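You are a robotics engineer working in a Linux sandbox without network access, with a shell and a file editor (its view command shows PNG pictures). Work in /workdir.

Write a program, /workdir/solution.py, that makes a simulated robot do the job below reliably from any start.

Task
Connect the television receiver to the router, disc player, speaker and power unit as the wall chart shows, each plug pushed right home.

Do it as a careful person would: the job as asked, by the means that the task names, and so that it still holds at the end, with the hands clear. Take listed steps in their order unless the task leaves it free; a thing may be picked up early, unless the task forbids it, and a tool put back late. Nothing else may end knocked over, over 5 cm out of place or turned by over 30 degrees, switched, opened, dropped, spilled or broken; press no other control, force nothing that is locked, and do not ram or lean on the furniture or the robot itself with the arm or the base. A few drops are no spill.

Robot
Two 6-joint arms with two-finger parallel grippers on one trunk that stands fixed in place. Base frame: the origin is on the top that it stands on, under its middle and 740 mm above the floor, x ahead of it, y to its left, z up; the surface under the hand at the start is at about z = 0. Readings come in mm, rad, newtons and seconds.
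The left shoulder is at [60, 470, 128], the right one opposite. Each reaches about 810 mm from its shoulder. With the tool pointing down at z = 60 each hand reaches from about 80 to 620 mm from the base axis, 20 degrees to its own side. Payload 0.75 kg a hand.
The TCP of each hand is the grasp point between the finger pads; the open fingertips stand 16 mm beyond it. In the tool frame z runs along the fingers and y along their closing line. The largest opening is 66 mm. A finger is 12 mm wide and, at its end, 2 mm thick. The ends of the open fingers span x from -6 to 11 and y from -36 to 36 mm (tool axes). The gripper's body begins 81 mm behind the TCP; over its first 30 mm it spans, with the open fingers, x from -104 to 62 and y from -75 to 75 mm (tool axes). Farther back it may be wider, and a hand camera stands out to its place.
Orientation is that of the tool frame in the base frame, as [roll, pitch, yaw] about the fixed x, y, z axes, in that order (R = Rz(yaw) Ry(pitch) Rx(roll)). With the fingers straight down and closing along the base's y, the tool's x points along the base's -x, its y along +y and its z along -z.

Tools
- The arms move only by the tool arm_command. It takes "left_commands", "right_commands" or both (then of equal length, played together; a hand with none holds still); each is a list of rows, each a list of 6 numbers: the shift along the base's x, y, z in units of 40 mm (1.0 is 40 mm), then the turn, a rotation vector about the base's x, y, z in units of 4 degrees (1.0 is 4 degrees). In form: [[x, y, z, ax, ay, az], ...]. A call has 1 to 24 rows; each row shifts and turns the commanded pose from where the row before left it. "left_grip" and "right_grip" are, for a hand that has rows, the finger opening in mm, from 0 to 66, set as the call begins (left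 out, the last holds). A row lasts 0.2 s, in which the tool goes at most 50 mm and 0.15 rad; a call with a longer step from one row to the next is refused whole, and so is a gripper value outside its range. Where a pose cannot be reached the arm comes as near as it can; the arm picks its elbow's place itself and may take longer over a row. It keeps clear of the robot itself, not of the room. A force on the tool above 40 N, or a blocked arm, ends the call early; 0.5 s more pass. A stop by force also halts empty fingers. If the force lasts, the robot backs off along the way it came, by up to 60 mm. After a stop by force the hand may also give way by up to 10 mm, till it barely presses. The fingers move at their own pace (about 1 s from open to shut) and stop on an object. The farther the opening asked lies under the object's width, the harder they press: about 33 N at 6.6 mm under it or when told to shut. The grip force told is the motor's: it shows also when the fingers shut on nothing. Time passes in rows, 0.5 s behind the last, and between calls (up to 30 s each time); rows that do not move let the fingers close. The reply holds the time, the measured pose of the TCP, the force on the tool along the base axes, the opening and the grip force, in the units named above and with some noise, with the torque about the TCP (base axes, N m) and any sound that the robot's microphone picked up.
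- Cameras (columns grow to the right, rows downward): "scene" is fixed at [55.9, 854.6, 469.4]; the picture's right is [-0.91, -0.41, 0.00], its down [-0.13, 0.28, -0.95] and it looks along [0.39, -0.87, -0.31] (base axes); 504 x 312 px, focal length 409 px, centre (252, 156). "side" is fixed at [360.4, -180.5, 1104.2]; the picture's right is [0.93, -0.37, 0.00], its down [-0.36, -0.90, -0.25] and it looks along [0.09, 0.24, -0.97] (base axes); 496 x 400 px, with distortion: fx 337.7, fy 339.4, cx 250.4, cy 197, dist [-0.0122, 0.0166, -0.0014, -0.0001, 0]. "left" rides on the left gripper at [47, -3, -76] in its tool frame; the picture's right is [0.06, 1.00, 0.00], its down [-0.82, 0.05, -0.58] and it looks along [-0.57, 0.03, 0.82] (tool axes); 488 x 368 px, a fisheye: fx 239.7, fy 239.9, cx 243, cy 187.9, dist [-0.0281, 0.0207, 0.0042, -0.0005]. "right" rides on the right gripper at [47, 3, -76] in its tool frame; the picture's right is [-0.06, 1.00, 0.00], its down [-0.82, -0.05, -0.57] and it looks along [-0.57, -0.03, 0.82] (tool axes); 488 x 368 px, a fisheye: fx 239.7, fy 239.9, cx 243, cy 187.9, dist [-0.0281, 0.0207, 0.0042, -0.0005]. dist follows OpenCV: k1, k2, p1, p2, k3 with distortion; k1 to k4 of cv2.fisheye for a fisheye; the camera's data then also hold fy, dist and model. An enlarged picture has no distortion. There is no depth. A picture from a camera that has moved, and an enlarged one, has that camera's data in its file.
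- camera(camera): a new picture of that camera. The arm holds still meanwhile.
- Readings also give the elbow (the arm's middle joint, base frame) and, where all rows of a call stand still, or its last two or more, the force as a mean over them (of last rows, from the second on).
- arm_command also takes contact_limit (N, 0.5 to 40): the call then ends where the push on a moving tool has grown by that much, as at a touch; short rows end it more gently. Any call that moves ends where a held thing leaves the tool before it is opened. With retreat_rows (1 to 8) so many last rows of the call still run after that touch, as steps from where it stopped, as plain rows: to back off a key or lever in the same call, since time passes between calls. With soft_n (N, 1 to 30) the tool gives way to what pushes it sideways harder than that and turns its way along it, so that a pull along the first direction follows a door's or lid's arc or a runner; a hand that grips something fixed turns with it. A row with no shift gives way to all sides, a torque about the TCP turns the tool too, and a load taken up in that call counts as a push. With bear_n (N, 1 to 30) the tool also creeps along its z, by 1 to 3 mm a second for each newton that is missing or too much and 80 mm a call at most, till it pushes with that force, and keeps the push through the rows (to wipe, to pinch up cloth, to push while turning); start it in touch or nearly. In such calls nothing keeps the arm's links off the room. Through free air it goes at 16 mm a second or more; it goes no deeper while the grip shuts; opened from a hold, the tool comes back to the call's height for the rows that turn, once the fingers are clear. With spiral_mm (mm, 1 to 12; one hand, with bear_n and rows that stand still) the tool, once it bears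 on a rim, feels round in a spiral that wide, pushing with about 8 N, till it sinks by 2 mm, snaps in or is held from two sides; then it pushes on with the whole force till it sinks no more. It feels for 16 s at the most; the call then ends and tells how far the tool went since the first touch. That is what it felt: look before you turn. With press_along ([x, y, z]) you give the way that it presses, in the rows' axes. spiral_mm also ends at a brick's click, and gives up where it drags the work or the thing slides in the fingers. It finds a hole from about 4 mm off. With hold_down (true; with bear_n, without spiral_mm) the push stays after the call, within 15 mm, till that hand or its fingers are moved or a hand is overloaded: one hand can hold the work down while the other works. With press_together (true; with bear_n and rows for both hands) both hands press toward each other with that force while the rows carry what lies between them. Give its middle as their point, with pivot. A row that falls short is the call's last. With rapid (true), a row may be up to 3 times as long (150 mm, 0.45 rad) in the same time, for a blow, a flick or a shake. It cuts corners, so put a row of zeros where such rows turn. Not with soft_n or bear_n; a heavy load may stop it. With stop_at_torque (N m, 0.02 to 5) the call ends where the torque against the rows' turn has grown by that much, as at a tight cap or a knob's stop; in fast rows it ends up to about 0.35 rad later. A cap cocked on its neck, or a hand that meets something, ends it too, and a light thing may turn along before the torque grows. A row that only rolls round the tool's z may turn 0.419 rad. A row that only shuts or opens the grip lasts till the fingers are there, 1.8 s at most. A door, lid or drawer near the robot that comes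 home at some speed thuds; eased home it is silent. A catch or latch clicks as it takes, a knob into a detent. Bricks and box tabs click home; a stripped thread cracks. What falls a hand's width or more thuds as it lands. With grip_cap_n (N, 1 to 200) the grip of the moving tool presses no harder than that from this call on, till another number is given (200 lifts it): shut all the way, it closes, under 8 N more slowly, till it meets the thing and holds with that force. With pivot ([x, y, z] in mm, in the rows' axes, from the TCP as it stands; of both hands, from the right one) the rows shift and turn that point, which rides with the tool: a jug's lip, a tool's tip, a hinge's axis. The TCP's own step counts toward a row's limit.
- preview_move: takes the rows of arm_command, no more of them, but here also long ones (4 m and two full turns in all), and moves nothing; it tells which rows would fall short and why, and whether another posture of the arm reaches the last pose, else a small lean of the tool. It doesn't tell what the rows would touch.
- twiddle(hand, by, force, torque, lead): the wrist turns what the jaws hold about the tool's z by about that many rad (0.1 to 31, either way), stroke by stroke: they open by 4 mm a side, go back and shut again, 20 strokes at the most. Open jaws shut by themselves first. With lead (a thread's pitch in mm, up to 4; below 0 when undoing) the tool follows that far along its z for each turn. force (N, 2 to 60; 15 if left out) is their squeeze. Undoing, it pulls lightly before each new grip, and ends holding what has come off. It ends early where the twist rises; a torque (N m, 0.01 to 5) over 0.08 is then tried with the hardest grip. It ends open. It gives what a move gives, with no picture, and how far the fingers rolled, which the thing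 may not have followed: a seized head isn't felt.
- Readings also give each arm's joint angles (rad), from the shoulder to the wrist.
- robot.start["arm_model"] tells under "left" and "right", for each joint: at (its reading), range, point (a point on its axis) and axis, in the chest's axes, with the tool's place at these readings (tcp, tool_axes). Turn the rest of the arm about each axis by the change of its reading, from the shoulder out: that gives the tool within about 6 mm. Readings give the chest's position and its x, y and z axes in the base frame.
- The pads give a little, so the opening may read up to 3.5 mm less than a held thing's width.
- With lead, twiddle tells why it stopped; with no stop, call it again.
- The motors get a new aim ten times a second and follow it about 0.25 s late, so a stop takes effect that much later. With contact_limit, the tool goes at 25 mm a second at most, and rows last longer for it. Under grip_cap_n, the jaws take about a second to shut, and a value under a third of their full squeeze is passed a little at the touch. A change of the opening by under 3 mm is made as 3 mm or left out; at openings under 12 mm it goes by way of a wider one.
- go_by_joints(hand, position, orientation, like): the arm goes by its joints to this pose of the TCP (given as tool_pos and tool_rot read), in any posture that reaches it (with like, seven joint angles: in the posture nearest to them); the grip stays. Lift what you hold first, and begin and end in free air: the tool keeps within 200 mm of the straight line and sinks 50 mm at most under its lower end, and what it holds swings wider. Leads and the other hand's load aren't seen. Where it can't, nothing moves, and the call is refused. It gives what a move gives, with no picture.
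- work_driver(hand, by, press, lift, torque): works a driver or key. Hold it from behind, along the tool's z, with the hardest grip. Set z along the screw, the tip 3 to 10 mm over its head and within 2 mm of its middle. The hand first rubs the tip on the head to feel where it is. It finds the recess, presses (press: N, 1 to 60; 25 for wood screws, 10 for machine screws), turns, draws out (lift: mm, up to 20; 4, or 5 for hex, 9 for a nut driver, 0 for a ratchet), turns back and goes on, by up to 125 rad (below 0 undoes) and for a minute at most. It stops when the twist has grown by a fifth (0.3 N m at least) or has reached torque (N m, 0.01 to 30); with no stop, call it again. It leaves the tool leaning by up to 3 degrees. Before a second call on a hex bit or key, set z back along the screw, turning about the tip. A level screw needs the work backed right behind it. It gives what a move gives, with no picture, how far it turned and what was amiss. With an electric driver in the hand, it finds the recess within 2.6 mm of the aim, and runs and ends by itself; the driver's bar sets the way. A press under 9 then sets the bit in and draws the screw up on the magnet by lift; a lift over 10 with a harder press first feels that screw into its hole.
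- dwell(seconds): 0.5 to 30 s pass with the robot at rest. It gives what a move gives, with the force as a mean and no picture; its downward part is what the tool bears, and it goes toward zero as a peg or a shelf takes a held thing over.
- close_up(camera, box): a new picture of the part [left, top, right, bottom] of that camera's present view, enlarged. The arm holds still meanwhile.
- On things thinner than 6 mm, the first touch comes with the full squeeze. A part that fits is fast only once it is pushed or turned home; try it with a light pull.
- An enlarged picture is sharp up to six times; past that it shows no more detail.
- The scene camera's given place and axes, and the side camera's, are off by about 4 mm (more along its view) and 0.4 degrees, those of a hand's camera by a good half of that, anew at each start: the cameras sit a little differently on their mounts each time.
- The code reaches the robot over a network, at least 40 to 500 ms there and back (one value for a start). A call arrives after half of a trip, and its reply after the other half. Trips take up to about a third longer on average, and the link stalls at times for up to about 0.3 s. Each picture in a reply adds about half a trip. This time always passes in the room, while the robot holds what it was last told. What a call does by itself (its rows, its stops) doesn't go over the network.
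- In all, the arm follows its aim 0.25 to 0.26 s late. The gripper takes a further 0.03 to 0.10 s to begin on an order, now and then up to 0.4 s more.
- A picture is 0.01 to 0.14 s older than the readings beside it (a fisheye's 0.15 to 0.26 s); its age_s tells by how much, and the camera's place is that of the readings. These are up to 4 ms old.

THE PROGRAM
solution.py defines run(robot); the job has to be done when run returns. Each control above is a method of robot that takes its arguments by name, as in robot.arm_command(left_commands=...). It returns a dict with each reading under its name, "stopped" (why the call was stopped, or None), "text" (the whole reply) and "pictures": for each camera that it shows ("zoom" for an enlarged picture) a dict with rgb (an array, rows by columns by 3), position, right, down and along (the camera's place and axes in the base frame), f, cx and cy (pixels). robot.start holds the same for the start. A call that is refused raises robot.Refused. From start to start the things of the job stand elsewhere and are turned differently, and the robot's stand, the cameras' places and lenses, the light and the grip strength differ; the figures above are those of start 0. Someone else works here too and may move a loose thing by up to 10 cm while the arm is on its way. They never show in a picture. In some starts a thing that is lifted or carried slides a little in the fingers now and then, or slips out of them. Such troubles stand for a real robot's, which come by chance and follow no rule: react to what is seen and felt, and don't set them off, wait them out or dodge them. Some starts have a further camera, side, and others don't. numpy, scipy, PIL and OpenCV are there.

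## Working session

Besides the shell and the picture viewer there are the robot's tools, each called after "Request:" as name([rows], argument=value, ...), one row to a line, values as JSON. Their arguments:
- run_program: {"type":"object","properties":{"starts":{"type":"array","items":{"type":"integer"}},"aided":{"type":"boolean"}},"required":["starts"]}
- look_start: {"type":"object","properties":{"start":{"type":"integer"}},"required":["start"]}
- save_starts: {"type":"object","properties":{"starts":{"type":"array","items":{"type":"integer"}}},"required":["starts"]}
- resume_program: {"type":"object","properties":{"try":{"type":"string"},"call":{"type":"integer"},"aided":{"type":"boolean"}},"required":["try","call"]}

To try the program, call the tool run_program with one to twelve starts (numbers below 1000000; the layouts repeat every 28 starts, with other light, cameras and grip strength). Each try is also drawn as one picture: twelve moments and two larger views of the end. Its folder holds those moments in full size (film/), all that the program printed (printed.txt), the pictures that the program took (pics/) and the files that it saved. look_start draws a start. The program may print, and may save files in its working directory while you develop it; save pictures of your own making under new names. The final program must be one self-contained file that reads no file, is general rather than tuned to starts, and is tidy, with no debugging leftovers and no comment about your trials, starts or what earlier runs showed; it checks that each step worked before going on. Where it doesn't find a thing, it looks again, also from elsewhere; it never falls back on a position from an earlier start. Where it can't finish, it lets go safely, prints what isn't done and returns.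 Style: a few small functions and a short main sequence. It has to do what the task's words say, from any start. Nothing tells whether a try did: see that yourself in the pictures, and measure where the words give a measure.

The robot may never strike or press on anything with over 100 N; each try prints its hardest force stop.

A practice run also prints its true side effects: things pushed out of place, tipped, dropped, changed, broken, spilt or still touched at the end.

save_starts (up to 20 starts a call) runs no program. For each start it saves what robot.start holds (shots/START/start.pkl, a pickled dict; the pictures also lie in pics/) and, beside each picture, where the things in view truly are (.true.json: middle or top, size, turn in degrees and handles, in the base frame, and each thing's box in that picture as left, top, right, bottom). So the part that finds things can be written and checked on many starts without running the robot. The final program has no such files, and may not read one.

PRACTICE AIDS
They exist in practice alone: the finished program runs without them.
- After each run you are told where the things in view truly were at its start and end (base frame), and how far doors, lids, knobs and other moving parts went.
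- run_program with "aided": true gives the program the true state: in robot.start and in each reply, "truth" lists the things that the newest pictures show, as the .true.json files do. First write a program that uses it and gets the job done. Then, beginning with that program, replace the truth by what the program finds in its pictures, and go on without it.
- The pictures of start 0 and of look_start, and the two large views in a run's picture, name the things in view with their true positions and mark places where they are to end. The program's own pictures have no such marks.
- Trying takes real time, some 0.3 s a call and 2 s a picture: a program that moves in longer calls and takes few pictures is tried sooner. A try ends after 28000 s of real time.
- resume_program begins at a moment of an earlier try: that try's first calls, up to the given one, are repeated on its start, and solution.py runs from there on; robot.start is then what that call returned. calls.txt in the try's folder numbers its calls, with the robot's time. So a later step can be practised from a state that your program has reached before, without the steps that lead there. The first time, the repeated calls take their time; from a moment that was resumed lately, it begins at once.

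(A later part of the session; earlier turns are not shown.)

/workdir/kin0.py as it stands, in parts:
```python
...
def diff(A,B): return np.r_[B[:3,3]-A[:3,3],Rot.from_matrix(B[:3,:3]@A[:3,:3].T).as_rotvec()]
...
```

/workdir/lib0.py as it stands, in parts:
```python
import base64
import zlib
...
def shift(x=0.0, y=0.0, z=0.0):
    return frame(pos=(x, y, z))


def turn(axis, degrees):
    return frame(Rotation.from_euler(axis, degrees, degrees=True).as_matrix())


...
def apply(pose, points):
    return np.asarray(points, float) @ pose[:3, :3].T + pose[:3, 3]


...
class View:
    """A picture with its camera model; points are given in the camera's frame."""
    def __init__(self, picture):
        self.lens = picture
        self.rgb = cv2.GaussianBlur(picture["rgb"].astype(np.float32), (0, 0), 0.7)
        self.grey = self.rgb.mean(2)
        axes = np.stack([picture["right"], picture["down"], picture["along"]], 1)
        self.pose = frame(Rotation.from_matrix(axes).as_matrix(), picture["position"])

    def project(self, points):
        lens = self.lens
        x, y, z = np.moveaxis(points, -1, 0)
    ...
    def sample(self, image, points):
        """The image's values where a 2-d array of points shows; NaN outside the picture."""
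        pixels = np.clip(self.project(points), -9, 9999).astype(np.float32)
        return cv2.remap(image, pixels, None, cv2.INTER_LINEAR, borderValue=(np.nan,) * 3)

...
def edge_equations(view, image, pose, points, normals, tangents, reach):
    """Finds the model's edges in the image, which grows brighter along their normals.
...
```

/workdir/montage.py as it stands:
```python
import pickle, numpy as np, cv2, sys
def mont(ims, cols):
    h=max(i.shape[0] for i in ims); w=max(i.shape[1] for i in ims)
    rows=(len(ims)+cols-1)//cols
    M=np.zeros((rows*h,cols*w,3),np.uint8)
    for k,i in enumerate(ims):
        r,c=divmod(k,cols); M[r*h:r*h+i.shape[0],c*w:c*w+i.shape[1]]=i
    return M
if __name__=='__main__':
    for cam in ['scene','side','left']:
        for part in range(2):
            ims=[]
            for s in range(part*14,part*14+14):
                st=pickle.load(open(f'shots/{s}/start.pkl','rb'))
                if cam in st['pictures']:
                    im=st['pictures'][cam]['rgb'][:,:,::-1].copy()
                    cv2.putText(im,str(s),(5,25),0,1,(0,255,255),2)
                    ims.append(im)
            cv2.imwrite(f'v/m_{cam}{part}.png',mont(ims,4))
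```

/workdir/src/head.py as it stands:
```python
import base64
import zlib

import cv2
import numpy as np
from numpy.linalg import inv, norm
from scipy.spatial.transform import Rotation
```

```bash
cd /workdir; cat > src/d_plugs.py <<'EOF'
# ---------------------------------------------------------------- plugs

# A plug's frame: origin in the middle of its body's front, x along the metal tip, z up.
# Each lead: colour, body width and height, whether the body is round, length of the tip.
LEADS = {
    "network": ((1.0, 0.80, 0.10), 14, 13, False, 13),
    "video": ((0.22, 0.50, 1.0), 20, 12, False, 9),
    "audio": ((0.22, 1.0, 0.30), 12, 12, True, 14),
    "power": ((1.0, 0.13, 0.11), 13, 13, True, 10),
}
BODY, SLEEVE = 30, 10       # lengths of a plug's body and of the cone behind it


class Lead:
    """What the plugs of a lead look like."""

    def __init__(self, name, corner=1.8, sleeve=(4.0, 3.0)):
        self.name = name
        colour, self.width, self.height, self.round, self.tip = LEADS[name]
        self.colour = np.array(colour)
        self.parts = [self._body(corner), np.vstack([self._ring(-BODY, sleeve[0]),
                                                     self._ring(-BODY - SLEEVE, sleeve[1])])]

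    @staticmethod
    def _ring(x, radius):
        angles = np.linspace(0, 2 * np.pi, 32, endpoint=False)
        return np.stack([x + 0 * angles, radius * np.cos(angles), radius * np.sin(angles)], 1)

    def _body(self, corner):
        arc = np.linspace(0, np.pi / 2, 5)
        if self.round:
            rear = [self._ring(corner * (1 - np.sin(a)) - BODY,
                               self.width / 2 - corner * (1 - np.cos(a))) for a in arc]
            return np.vstack([self._ring(0, self.width / 2), *rear])
        ball = np.array([(np.sin(a), np.cos(a) * np.cos(b), np.cos(a) * np.sin(b))
                         for a in arc for b in arc])
        octant = np.array([BODY, self.width, self.height]) / 2 + corner * (ball - 1)
        return np.vstack([octant * signs - [BODY / 2, 0, 0]
                          for signs in itertools.product((-1, 1), repeat=3)])

    def tint(self, view):
        """How much of the lead's colour, and none of the table's, each pixel holds."""
        white = view.white
        hue = self.colour * white
        hue = hue - white * (hue @ white) / (white @ white)
        return view.rgb @ (hue / norm(hue)).astype(np.float32)

    def outline(self, pose):
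        """Points on the outline that the camera sees, with inward normals and tangents."""
        eye = inv(pose)[:3, 3]
        found = []
        for part in self.parts:
            seen = apply(pose, part)
            flat = seen[:, :2] / seen[:, 2:]
            hull = cv2.convexHull(flat.astype(np.float32), returnPoints=False).ravel()
            hull = np.r_[hull, hull[0]]
            along = np.r_[0, np.cumsum(norm(np.diff(flat[hull], axis=0), axis=1))]
            marks = np.arange(0, along[-1], 0.6 / pose[2, 3])
            side = np.searchsorted(along, marks, "right") - 1
            points = np.stack([np.interp(marks, along, part[hull, k]) for k in range(3)], 1)
            normals = np.cross(part[hull[side + 1]] - eye, part[hull[side]] - eye)
            normals *= np.sign(np.sum(normals * (part.mean(0) - points), 1))[:, None]
            tangents = np.cross(normals, points - eye)
            found.append((points, normals / norm(normals, axis=1)[:, None],
                          tangents / norm(tangents, axis=1)[:, None]))
        return [np.concatenate(column) for column in zip(*found)]

    def fit(self, view, guess, spread, reaches=(4, 3, 2, 1.5, 1, 0.7, 0.5)):
        """The plug's pose in the camera's frame, and the share of its outline that agrees."""
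        tint = self.tint(view)

        def measure(pose, reach):
            points, normals, tangents = self.outline(pose)
            offsets, slopes, sigma, _ = edge_equations(
                view, tint, pose, points, normals, tangents, reach)
            steps = np.nan_to_num(offsets)[:, None] + 8 * sigma[:, None] * [-1, 1]
            outside, inside = np.nan_to_num(view.sample(
                tint, apply(pose, points[:, None] + normals[:, None] * steps[..., None]))).T
            clean = np.clip(2.5 * (inside - outside) / (abs(inside) + 3) - 1, 0, 1)
            return offsets, slopes, sigma, 0.2 * clean * (inside > 4)

        pose, information = fit(measure, guess, spread, reaches)
        offsets, _, sigma, trust = measure(pose, 0.8)
        return pose, np.mean((abs(offsets) < 0.2 + 2 * sigma) & (trust > 0.05))

EOF
python3 - <<'EOF'
s=open('/workdir/src/a_geometry.py').read()
s=s.replace("""        self.grey = self.rgb.mean(2)
""","""        self.grey = self.rgb.mean(2)
        coarse = self.rgb[::6, ::6].reshape(-1, 3) + 1
        tones = coarse / coarse.mean(1, keepdims=True)
        plain = (np.ptp(tones, axis=1) < 0.45) & (coarse.mean(1) >= np.median(coarse.mean(1)))
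        self.white = np.median(tones[plain], 0) if plain.any() else np.ones(3)
""")
open('/workdir/src/a_geometry.py','w').write(s)
EOF
sed -i 's/^import base64/import base64\nimport itertools/' src/head.py
cat src/head.py src/[a-d]_*.py > lib0.py; cat > calib_plug.py <<'EOF'
import time,pickle
from lib0 import *
import lib0
from montage import mont
from scipy.optimize import least_squares
np.set_printoptions(suppress=True,linewidth=160,precision=2)
def centre_init(v,L,W):
    g=inv(v.pose)@W
    t=L.tint(v); m=(t>.45*np.percentile(t,99)).astype(np.uint8)
    k=int(9*v.lens['f']/norm(g[:3,3])); m=cv2.morphologyEx(m,cv2.MORPH_OPEN,cv2.getStructuringElement(cv2.MORPH_ELLIPSE,(k,k)))
    ys,xs=np.nonzero(m); c=apply(g,[-15,0,0]); ray=np.array([(xs.mean()-v.lens['cx'])/v.lens['f'],(ys.mean()-v.lens['cy'])/v.lens['f'],1])
    g[:3,3]+=ray*c[2]-c
    return g
def draw(v,L,T,crop=True):
    im=(255*(v.lens['rgb'][:,:,::-1]/255.)**.7).astype(np.uint8).copy()
    for u in v.project(apply(T,L.outline(T)[0])): cv2.circle(im,(int(round(u[0]*16)),int(round(u[1]*16))),12,(255,255,255),-1,cv2.LINE_AA,4)
    return im[::-1,::-1]
if __name__=='__main__':
    S=pickle.load(open('survey3.pkl','rb')); H=pickle.load(open('held1.pkl','rb'))
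    jobs=[('video',S['vid_top'],385,228,-26),('video',S['vid_side'],385,228,-26),('network',S['net_top'],332,154,29),('network',S['net_side'],332,154,29),('power',S['pow_top'],436,-36,-16),('audio',S['aud_top'],320,-166,16),('audio',S['aud_side'],320,-166,16)]
    for n,t,x,y,a in [('network','net',374,199,-2),('video','vid',351,252,8),('audio','aud',441,-186,-34),('power','pow',429,-72,-2)]:
        for k in '012': jobs.append((n,H[t+k],x,y,a))
    ims=[];out=[]
    for n,l,x,y,a in jobs:
        v=View(l[1]['pictures']['zoom']); L=Lead(n)
        g=centre_init(v,L,shift(x,y,6.5)@turn('z',a)@shift(14))
        sp=np.diag([10,10,10,.08,.1,.1])**2
        T,sh=L.fit(v,g,sp,(4,4,4,3,3,2,1.5,1,.7,.5))
        m=L.tint(v)>.6*np.percentile(L.tint(v),99); c=np.median(v.rgb[m]/v.white,0)
        print(n,round(sh,2),(v.pose@T)[:3,3],Rotation.from_matrix((v.pose@T)[:3,:3]).as_euler('xyz',degrees=True),c/c.max(),v.white)
        ims.append(draw(v,L,T)); out.append((n,v,T))
    pickle.dump(out,open('plugfits.pkl','wb'))
    cv2.imwrite('v/a.png',mont([ims[i] for i in (0,1,2,3,4,5,6,9,15)],3))
EOF
python3 calib_plug.py
cat > calib_plug2.py <<'EOF'
from calib_plug import *
out=pickle.load(open('plugfits.pkl','rb'))
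for n in LEADS:
    O=[o for o in out if o[0]==n]; base=LEADS[n]
    def mk(p):
        lib0.LEADS[n]=(base[0],base[1],base[2]+(0 if base[3] else p[0]),base[3],base[4]); lib0.BODY=30+p[1]; lib0.SLEEVE=10+p[2]
        return Lead(n,1.8+p[3],(4+p[4],3+p[5]))
    def cost(p):
        L=mk(p); c=[]
        for _,v,T in O:
            T,sh=L.fit(v,T,np.diag([10,10,10,.1,.1,.1])**2,(1,.7,.5))
            off,_,sg,ct=edge_equations(v,L.tint(v),T,*L.outline(T),.6)
            c.append(np.mean(1-np.exp(-(np.nan_to_num(off,nan=1)/.12)**2)))
        return np.mean(c)
    p=np.zeros(6); b=cost(p)
    for st in (.4,.2,.2,.1,.1):
        for i in range(6):
            for sg in (1,-1):
                while True:
                    q=p.copy(); q[i]+=sg*st; c=cost(q)
                    if c<b-5e-4: p,b=q,c
                    else: break
    print(n,p+[base[2],30,10,1.8,4,3],b)
EOF
python3 calib_plug2.py
```

```text
video 0.83 [394.35 221.71   6.72] [ -3.28   1.79 -26.18] [0.31 0.53 1.  ] [1.01 1.02 0.97]
video 0.84 [405.01 217.42  14.49] [ -0.95  -2.03 -24.9 ] [0.32 0.53 1.  ] [1.01 1.02 0.96]
network 0.75 [337.89 162.99   8.44] [-0.46  4.91 28.36] [1.   0.83 0.22] [1.02 1.03 0.96]
network 0.71 [348.56 168.55   8.47] [ 1.39  0.94 30.52] [1.   0.84 0.21] [1.02 1.03 0.95]
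power 0.71 [447.63 -30.52  10.79] [ -0.12  -2.96 -13.36] [1.   0.26 0.24] [1.03 1.02 0.95]
audio 0.79 [ 328.92 -157.04   10.96] [ 1.73 -9.6  19.55] [0.5  1.   0.53] [1.03 1.02 0.95]
audio 0.76 [ 332.17 -169.79    7.92] [  6.89 -11.5   12.87] [0.53 1.   0.6 ] [1.03 1.02 0.95]
network 0.72 [383.85 198.66   5.83] [-0.48  1.17 -2.94] [1.   0.83 0.11] [1.1  1.04 0.86]
network 0.68 [384.09 198.78   6.05] [-0.25  1.42 -2.8 ] [1.   0.83 0.13] [1.1  1.04 0.86]
network 0.23 [344.68 188.03  24.39] [  9.11  10.75 -19.22] [1.   0.84 0.11] [1.11 1.04 0.85]
video 0.77 [361.67 252.54   5.18] [-0.43  2.74  7.34] [0.3  0.52 1.  ] [1.1  1.04 0.86]
video 0.74 [362.34 253.01   5.1 ] [-0.34  2.28  7.4 ] [0.28 0.51 1.  ] [1.1  1.04 0.86]
video 0.72 [363.16 253.8    4.85] [-0.26  1.78  7.63] [0.3  0.52 1.  ] [1.1  1.04 0.86]
audio 0.65 [ 448.17 -190.08    5.6 ] [  2.85   1.21 -31.85] [0.42 1.   0.45] [1.06 1.03 0.9 ]
audio 0.59 [ 447.5  -189.27    6.02] [ -1.59  -0.27 -31.72] [0.41 1.   0.42] [1.06 1.04 0.9 ]
audio 0.41 [ 448.39 -189.54    5.4 ] [ -1.26  -7.05 -30.49] [0.42 1.   0.42] [1.07 1.04 0.88]
power 0.69 [441.41 -67.87   6.85] [ 0.47 -1.43  0.99] [1.   0.23 0.18] [1.06 1.03 0.91]
power 0.66 [440.82 -67.64   6.68] [-2.25 -1.4   0.91] [1.   0.2  0.15] [1.06 1.03 0.91]
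power 0.63 [440.91 -67.44   6.6 ] [ 0.54 -1.36  1.03] [1.   0.21 0.16] [1.07 1.03 0.9 ]
network [13.3 30.2 10.2  1.8  3.8  2.8] 0.3425213285800965
video [11.5 30.2  8.   1.8  3.9  3. ] 0.2909019439493152
audio [12.  30.5 10.4  2.5  3.6  2.5] 0.36895464505790637
power [13.  30.   9.6  1.4  3.8  2.8] 0.22751797524478676
```

View /workdir/v/a.png

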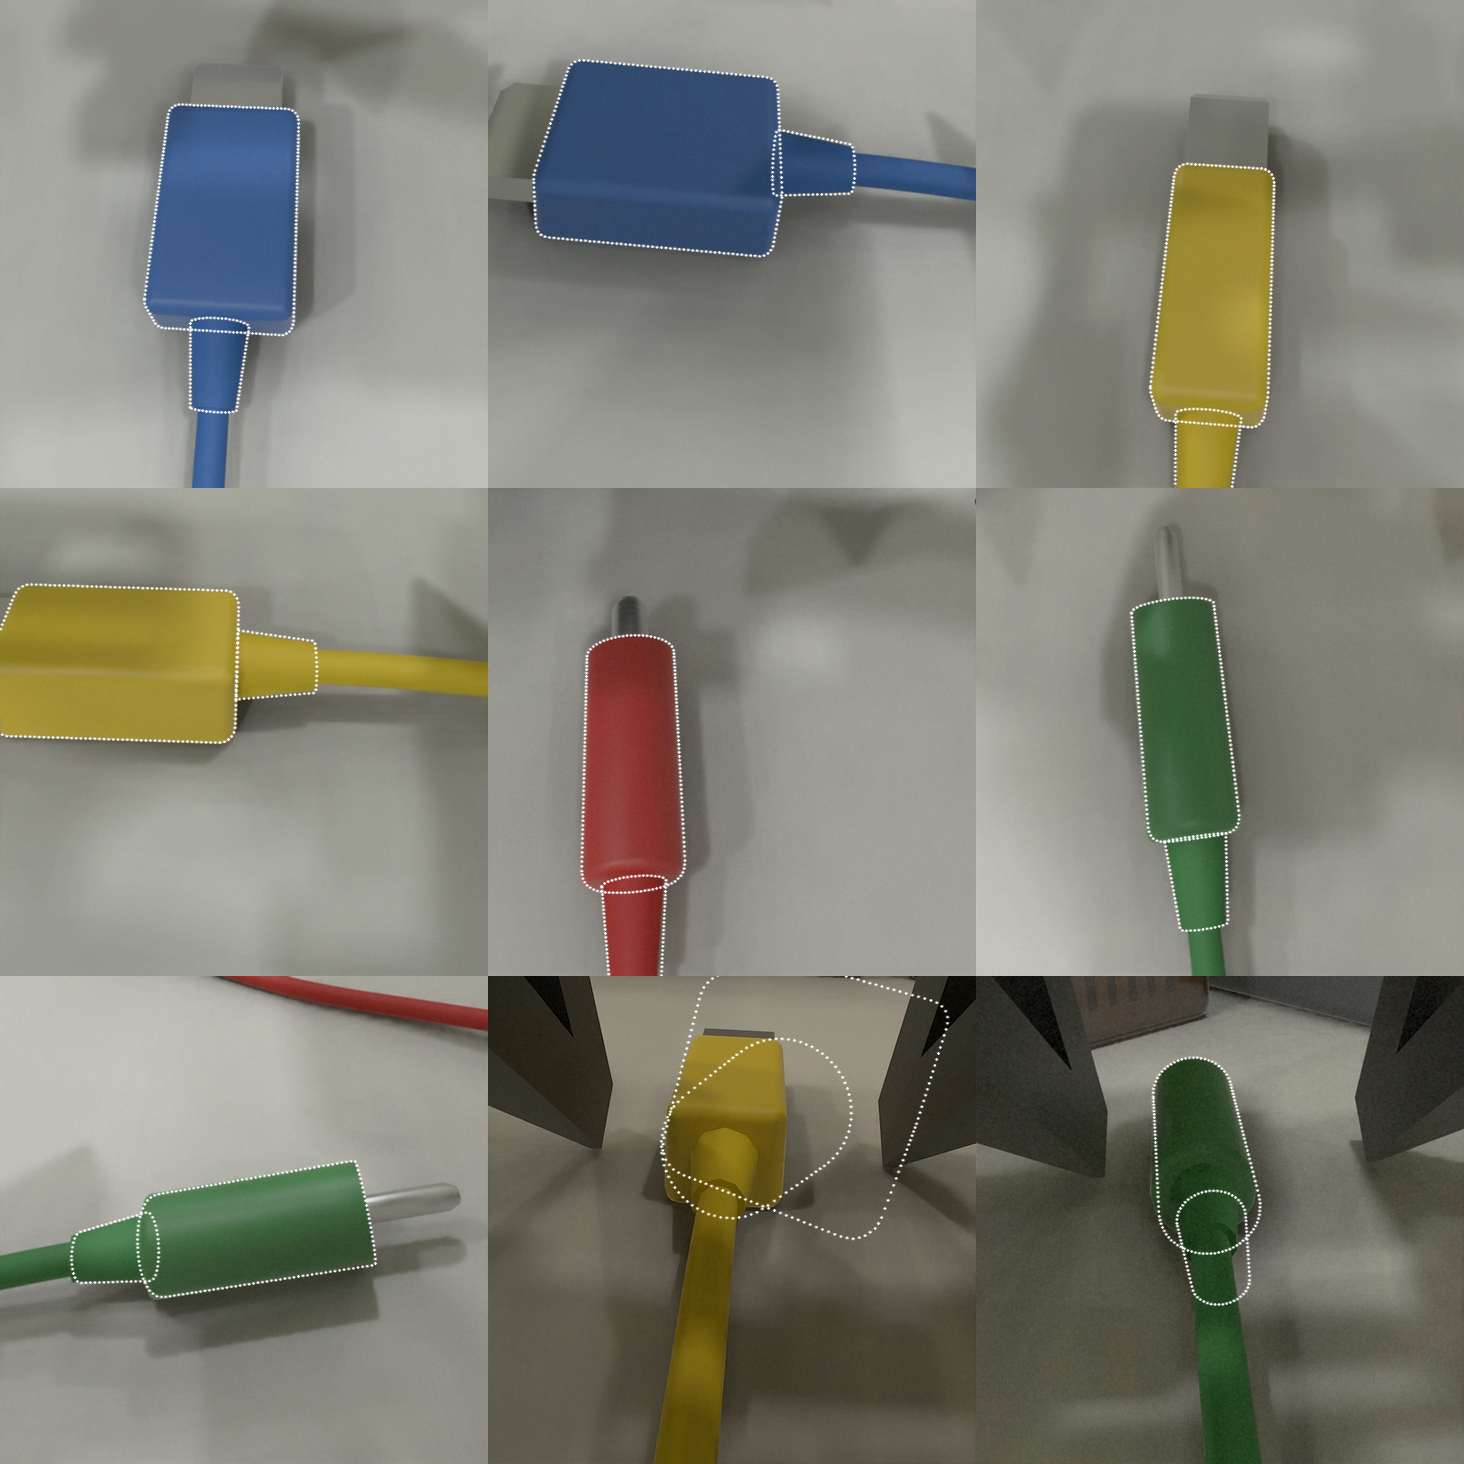

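```bash
cd /workdir; ls; wc -l src/*.py; cat src/head.py src/a_geometry.py src/b_faces.py
```

```text
calib_face.py
calib_face2.py
calib_face3.py
calib_plug.py
calib_plug2.py
calib_words.py
cam0.py
errs.py
ex_head.py
faceavg.pkl
facefits.pkl
facefits2.pkl
held1.pkl
ident.py
ident2.py
ident3.pkl
ident3.py
ident3fit.pkl
kin0.py
lib0.py
montage.py
pics
plugfits.pkl
rect0.py
runs
shots
solution.py
src
start0
survey3.pkl
v
words.txt
   66 src/a_geometry.py
  110 src/b_faces.py
   98 src/c_fit.py
   85 src/d_plugs.py
   10 src/head.py
  369 total
import base64
import itertools
import zlib

import cv2
import numpy as np
from numpy.linalg import inv, norm
from scipy.spatial.transform import Rotation


# ---------------------------------------------------------------- geometry

def frame(rot=np.eye(3), pos=(0, 0, 0)):
    pose = np.eye(4)
    pose[:3, :3], pose[:3, 3] = rot, pos
    return pose


def shift(x=0.0, y=0.0, z=0.0):
    return frame(pos=(x, y, z))


def turn(axis, degrees):
    return frame(Rotation.from_euler(axis, degrees, degrees=True).as_matrix())


def twist(step):
    """Pose made of a shift (mm) and a rotation vector (rad)."""
    return frame(cv2.Rodrigues(np.array(step[3:6], float))[0], step[:3])


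def apply(pose, points):
    return np.asarray(points, float) @ pose[:3, :3].T + pose[:3, 3]


def gap(start, end):
    """Shift and rotation vector, in the outer axes, that lead from one pose to another."""
    spin = Rotation.from_matrix(end[:3, :3] @ start[:3, :3].T).as_rotvec()
    return np.r_[end[:3, 3] - start[:3, 3], spin]


def heading(pose):
    return np.degrees(np.arctan2(pose[1, 0], pose[0, 0]))


class View:
    """A picture with its camera model; points are given in the camera's frame."""

    def __init__(self, picture):
        self.lens = picture
        self.rgb = cv2.GaussianBlur(picture["rgb"].astype(np.float32), (0, 0), 0.7)
        self.grey = self.rgb.mean(2)
        coarse = self.rgb[::6, ::6].reshape(-1, 3) + 1
        tones = coarse / coarse.mean(1, keepdims=True)
        plain = (np.ptp(tones, axis=1) < 0.45) & (coarse.mean(1) >= np.median(coarse.mean(1)))
        self.white = np.median(tones[plain], 0) if plain.any() else np.ones(3)
        axes = np.stack([picture["right"], picture["down"], picture["along"]], 1)
        self.pose = frame(Rotation.from_matrix(axes).as_matrix(), picture["position"])

    def project(self, points):
        lens = self.lens
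        x, y, z = np.moveaxis(points, -1, 0)
        if lens.get("model") == "fisheye":
            radius = np.hypot(x, y) + 1e-9
            angle = np.arctan2(radius, z)
            scale = angle * np.polyval([*lens["dist"][::-1], 1], angle ** 2) / radius
        else:
            scale = 1 / np.maximum(z, 1.0)
        return np.stack([lens["cx"] - 0.5 + lens["f"] * x * scale,
                         lens["cy"] - 0.5 + lens.get("fy", lens["f"]) * y * scale], -1)

    def sample(self, image, points):
        """The image's values where a 2-d array of points shows; NaN outside the picture."""
        pixels = np.clip(self.project(points), -9, 9999).astype(np.float32)
        return cv2.remap(image, pixels, None, cv2.INTER_LINEAR, borderValue=(np.nan,) * 3)

# ---------------------------------------------------------------- the fronts of the devices

# A front's frame: origin at the middle of its lower edge, x into the device, y left, z up.
# Each device: width, height, grey levels (case, print, rim, vents), sockets (label, kind, y, z).
DEVICES = {
    "receiver": (280, 90, (0.27, 0.9, 0.88, 0.23), [
        ("NETWORK", "network", 112.5, 44), ("VIDEO OUT", "video", 67.5, 44),
        ("VIDEO IN", "video", 22.5, 44), ("AUDIO OUT", "audio", -22.5, 44),
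        ("PHONES", "audio", -67.5, 44), ("POWER", "power", -112.5, 44)]),
    "disc player": (160, 85, (0.65, 0.28, 0.88, 0.25), [
        ("AUDIO OUT", "audio", 40, 44), ("VIDEO OUT", "video", -40, 44)]),
    "speaker": (88, 170, (0.32, 0.95, 0.95, 0.26), [("AUDIO IN", "audio", 0, 44)]),
    "router": (62, 160, (0.9, 0.3, 0.6, 0.27), [
        ("NETWORK", "network", 0, 44), ("LINE IN", "network", 0, 99)]),
    "power unit": (66, 90, (0.4, 0.85, 0.88, 0.25), [("POWER", "power", 0, 44)]),
}
SOCKET_SHAPES = {"network": ((21, 18), (13, 9)), "video": ((23, 14), (15.4, 5.8)),
                 "audio": (7, 2.3), "power": (7, 3.3)}       # rim and hole: size, or radius
WORDS = ("NETWORK", "VIDEO", "AUDIO", "OUT", "IN", "PHONES", "POWER", "LINE")
LETTERING = """
eNrtWD2u4zYQJlfAMkVgpkyxsHKMLQLzKjnCK1UYphbpcyYGKXIN3iAE0qggxMw3pGjZpvTW2W02eSw+WCbnlzNDDoVojD5F
wHwDjiY0QAUCGbHQAsyIGU/QTXVmfmQAaEt7XHc8HoT48BQcAOIAju/X7D9swXFLeJ+mHbJ7BjC8h2k6kXc6uC5/y7k4QnQA
M2M2gH0lgzv7IMp/CrPCVgpRuYCfzJviCndmcLxzJfZDJg9WEyBiy0AmTlh8hOK6wM9CrYH/O8J/vK4fT7AoFlasuEgtmVs7
qOGmQwN4Qo8AMuYI+3sDTeMMILlqooXSv2/Hi25EZw5CVu0EuFT3JZro/iJB6g/SXn8iY7SIWHuB0UTyI4z+QWxI+9rjFwDy
RCSxuBQeFhbfJm8eYihBc41vyfMGoKYlzfqpECossbS4y34J+UtkJn4RxFnpGwrZRCQpEasW7A+7RcYwwdB9GABnIRkCbUkX
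hEGFMc54MobCvYcjdEqwdK7O8DtabSoU+99Jrh6/BrwjxV/KTr48OsaXhFVQXMMENsYk2hHrephKVrLlEXB1Ce3fcA9rry0U
7Cs76pCZmuorFtlxVnDWvhPfzhiQsvCp5pTgyoOMXaK6xHhEmZwQ/0SQ3IBcX4A/eYKX8OJclW3OqFCYMvssiEWy8FaMTxxS
DA7gM3Di3DC4wrAFdQlTUAgs6ecruCzNss47mbeTtfGzM088Zt6ofQ4pjlhdQ0pySNm9kNqsB8VXrdPflTrGEXuXKSZQInGM
s353mTKV1LjLlHW6rDKFbfPmwbaSKdOiy9tYjQ4pw2eKgYcsfJUIJEK0i7Q35Np+VJ7uGcoJVaFzamzAdQkoiFaPdJqZke47
KTNl9jn4TU59DzW21KNdVAgwBTIFBhVwI7BjvbVW6LbguoQpSCtwWfjNFVjawwF0x+IVQJ5vwaieYfU2/lcDSeIQmL4Bu/Fw
EJtk3G5wkknmYf1yw1T1Ep3vkoaPvLgsF3U5Vep/pdXbeGpYuNOW68cVnBhQDAaqsq/AGZ3XuR/Ldcik0pqWHnZ6Ra67l8tA
DaZ4EsyeMW0VxtKHqlUDmNALkCEWh/cZhfss6GyZRFcgUCO5ginDMntGDb2AzIzUQppy/cCxMxdBkm8u5tn94JPH1gafG7f8
IsDJxA0Me7vLGSaW5cY3+O35ZUcNL4aevDHo7hZkA7qNdQeCF3iNtLzV4DsyazzgKUKjPaWYIiA1IrnzEiH3Aj+f4HuG/gYm
Bv2JdkH/6sVF/0lkiuw4KXLREVeP77tr7/rEQOFBnQy34DMEUk8GyoXXQBcQME0gKjLwCw0Dni2Ebt1sjSjBen2tMPlWT2al
v8nKGU84UWgvEYl0Be8CgQzkFBk6VNQr8H95loEpJgT6jJe3NFqXOa8DOC59zk3g8B7yGx2XeplDnH4SsKb5py/Xvhz9HMIm
lCcqS7Mq9ykT1o55lUyiAn9mh3EPxg8SYKrzQ1JlakP+Ty6XclaDv2Ru992irmsfhq2dLhB6+LSXXwjHsikQGLYCzm2rgaS4
RtMeQIrGDms0Lj1diaNBvHBnOKMyRJq2Ea3MRLpoVDUaP/13Drhw4QeN6R5uOuuPuzB8JrSHKf3qGvg/+dveE6FBh9uizUXd
LU+2qtb8chC4pYSoeHsQ9PWIUGtH3Gm1P3poZVtaAc7KDbgVfCF0BB/XO/MNjX8ACvnj4g==
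"""   # the words as printed on the devices: 40 x 10 mm each, one bit for each quarter millimetre


def word_picture(word):
    bits = np.unpackbits(np.frombuffer(zlib.decompress(base64.b64decode(LETTERING)), np.uint8))
    return bits.reshape(len(WORDS), 160, 40)[WORDS.index(word)].T.astype(np.float32)


class Front:
    """What the front of a device looks like: a drawing, and points on the drawing's edges."""
    SCALE = 8       # pixels of the drawing to the millimetre

    def __init__(self, name):
        self.width, self.height, greys, self.sockets = DEVICES[name]
        self.drawing = self._draw(*greys)
        self.points, self.normals, self.contrast = self._edges()

    def _draw(self, case, ink, rim, vent):
        scale = self.SCALE
        image = np.full((self.height * scale, self.width * scale), case, np.float32)

        def paint(y, z, shape, grey):
            ys = self.width / 2 - (np.arange(image.shape[1]) + 0.5) / scale - y
            zs = self.height - (np.arange(image.shape[0]) + 0.5) / scale - z
            if np.isscalar(shape):
                image[np.hypot(ys[None], zs[:, None]) < shape] = grey
            else:
                image[np.ix_(abs(zs) < shape[1] / 2, abs(ys) < shape[0] / 2)] = grey

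        for y in np.arange(self.width / 2 - 10, 10 - self.width / 2, -5):
            paint(y, 15.5, (2, 15), vent)
        for label, kind, y, z in self.sockets:
            paint(y, z, SOCKET_SHAPES[kind][0], rim)
            paint(y, z, SOCKET_SHAPES[kind][1], 0.25)
            words = label.split()
            for word, rise in zip(words, (22,) if len(words) == 1 else (28, 16)):
                letters = cv2.resize(word_picture(word), (40 * scale, 10 * scale))
                top = round((self.height - z - rise - 5) * scale)
                left = round((self.width / 2 - y - 20) * scale)
                image[top:top + 10 * scale, left:left + 40 * scale] += (ink - case) * letters
        return image

    def _edges(self):
        smooth = cv2.GaussianBlur(self.drawing, (0, 0), 1.5)
        down, right = np.gradient(smooth)
        slope = np.hypot(down, right)
        ridge = cv2.Canny((right * 3e4).astype(np.int16), (down * 3e4).astype(np.int16),
                          150, 200, L2gradient=True)
        rows, cols = np.nonzero(ridge)
        cells = np.stack([rows, cols], 1) // round(1.25 * self.SCALE)
        rows, cols = (a[np.unique(cells, axis=0, return_index=True)[1]] for a in (rows, cols))
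        way = np.stack([right[rows, cols], down[rows, cols]], 1) / slope[rows, cols, None]
        spots = np.stack([cols, rows], 1)[:, None] + way[:, None] * np.arange(-3, 4)[:, None]
        profile = cv2.remap(smooth, spots.astype(np.float32), None, cv2.INTER_LINEAR)
        offset, contrast = steepest(profile)
        u, v = (np.stack([cols, rows], 1) + way * offset[:, None] + 0.5).T / self.SCALE
        good = np.isfinite(u)
        points = np.stack([0 * u, self.width / 2 - u, self.height - v], 1)
        normals = np.stack([0 * u, -way[:, 0], -way[:, 1]], 1)
        return points[good], normals[good], 4 * contrast[good]


def steepest(profiles):
    """Where each row rises most, counted from its middle, and by how much; NaN if at an end."""
    rise = np.nan_to_num(profiles[:, 2:] - profiles[:, :-2]) / 2
    peak = rise.argmax(1)
    inner = np.clip(peak, 1, rise.shape[1] - 2)
    a, b, c = (rise[np.arange(len(rise)), inner + k] for k in (-1, 0, 1))
    offset = inner + 0.5 * (a - c) / np.minimum(a - 2 * b + c, -1e-9) - (rise.shape[1] - 1) / 2
    good = (peak == inner) & np.isfinite(profiles).all(1) & (b > 0)
    return np.where(good, offset, np.nan), b
```

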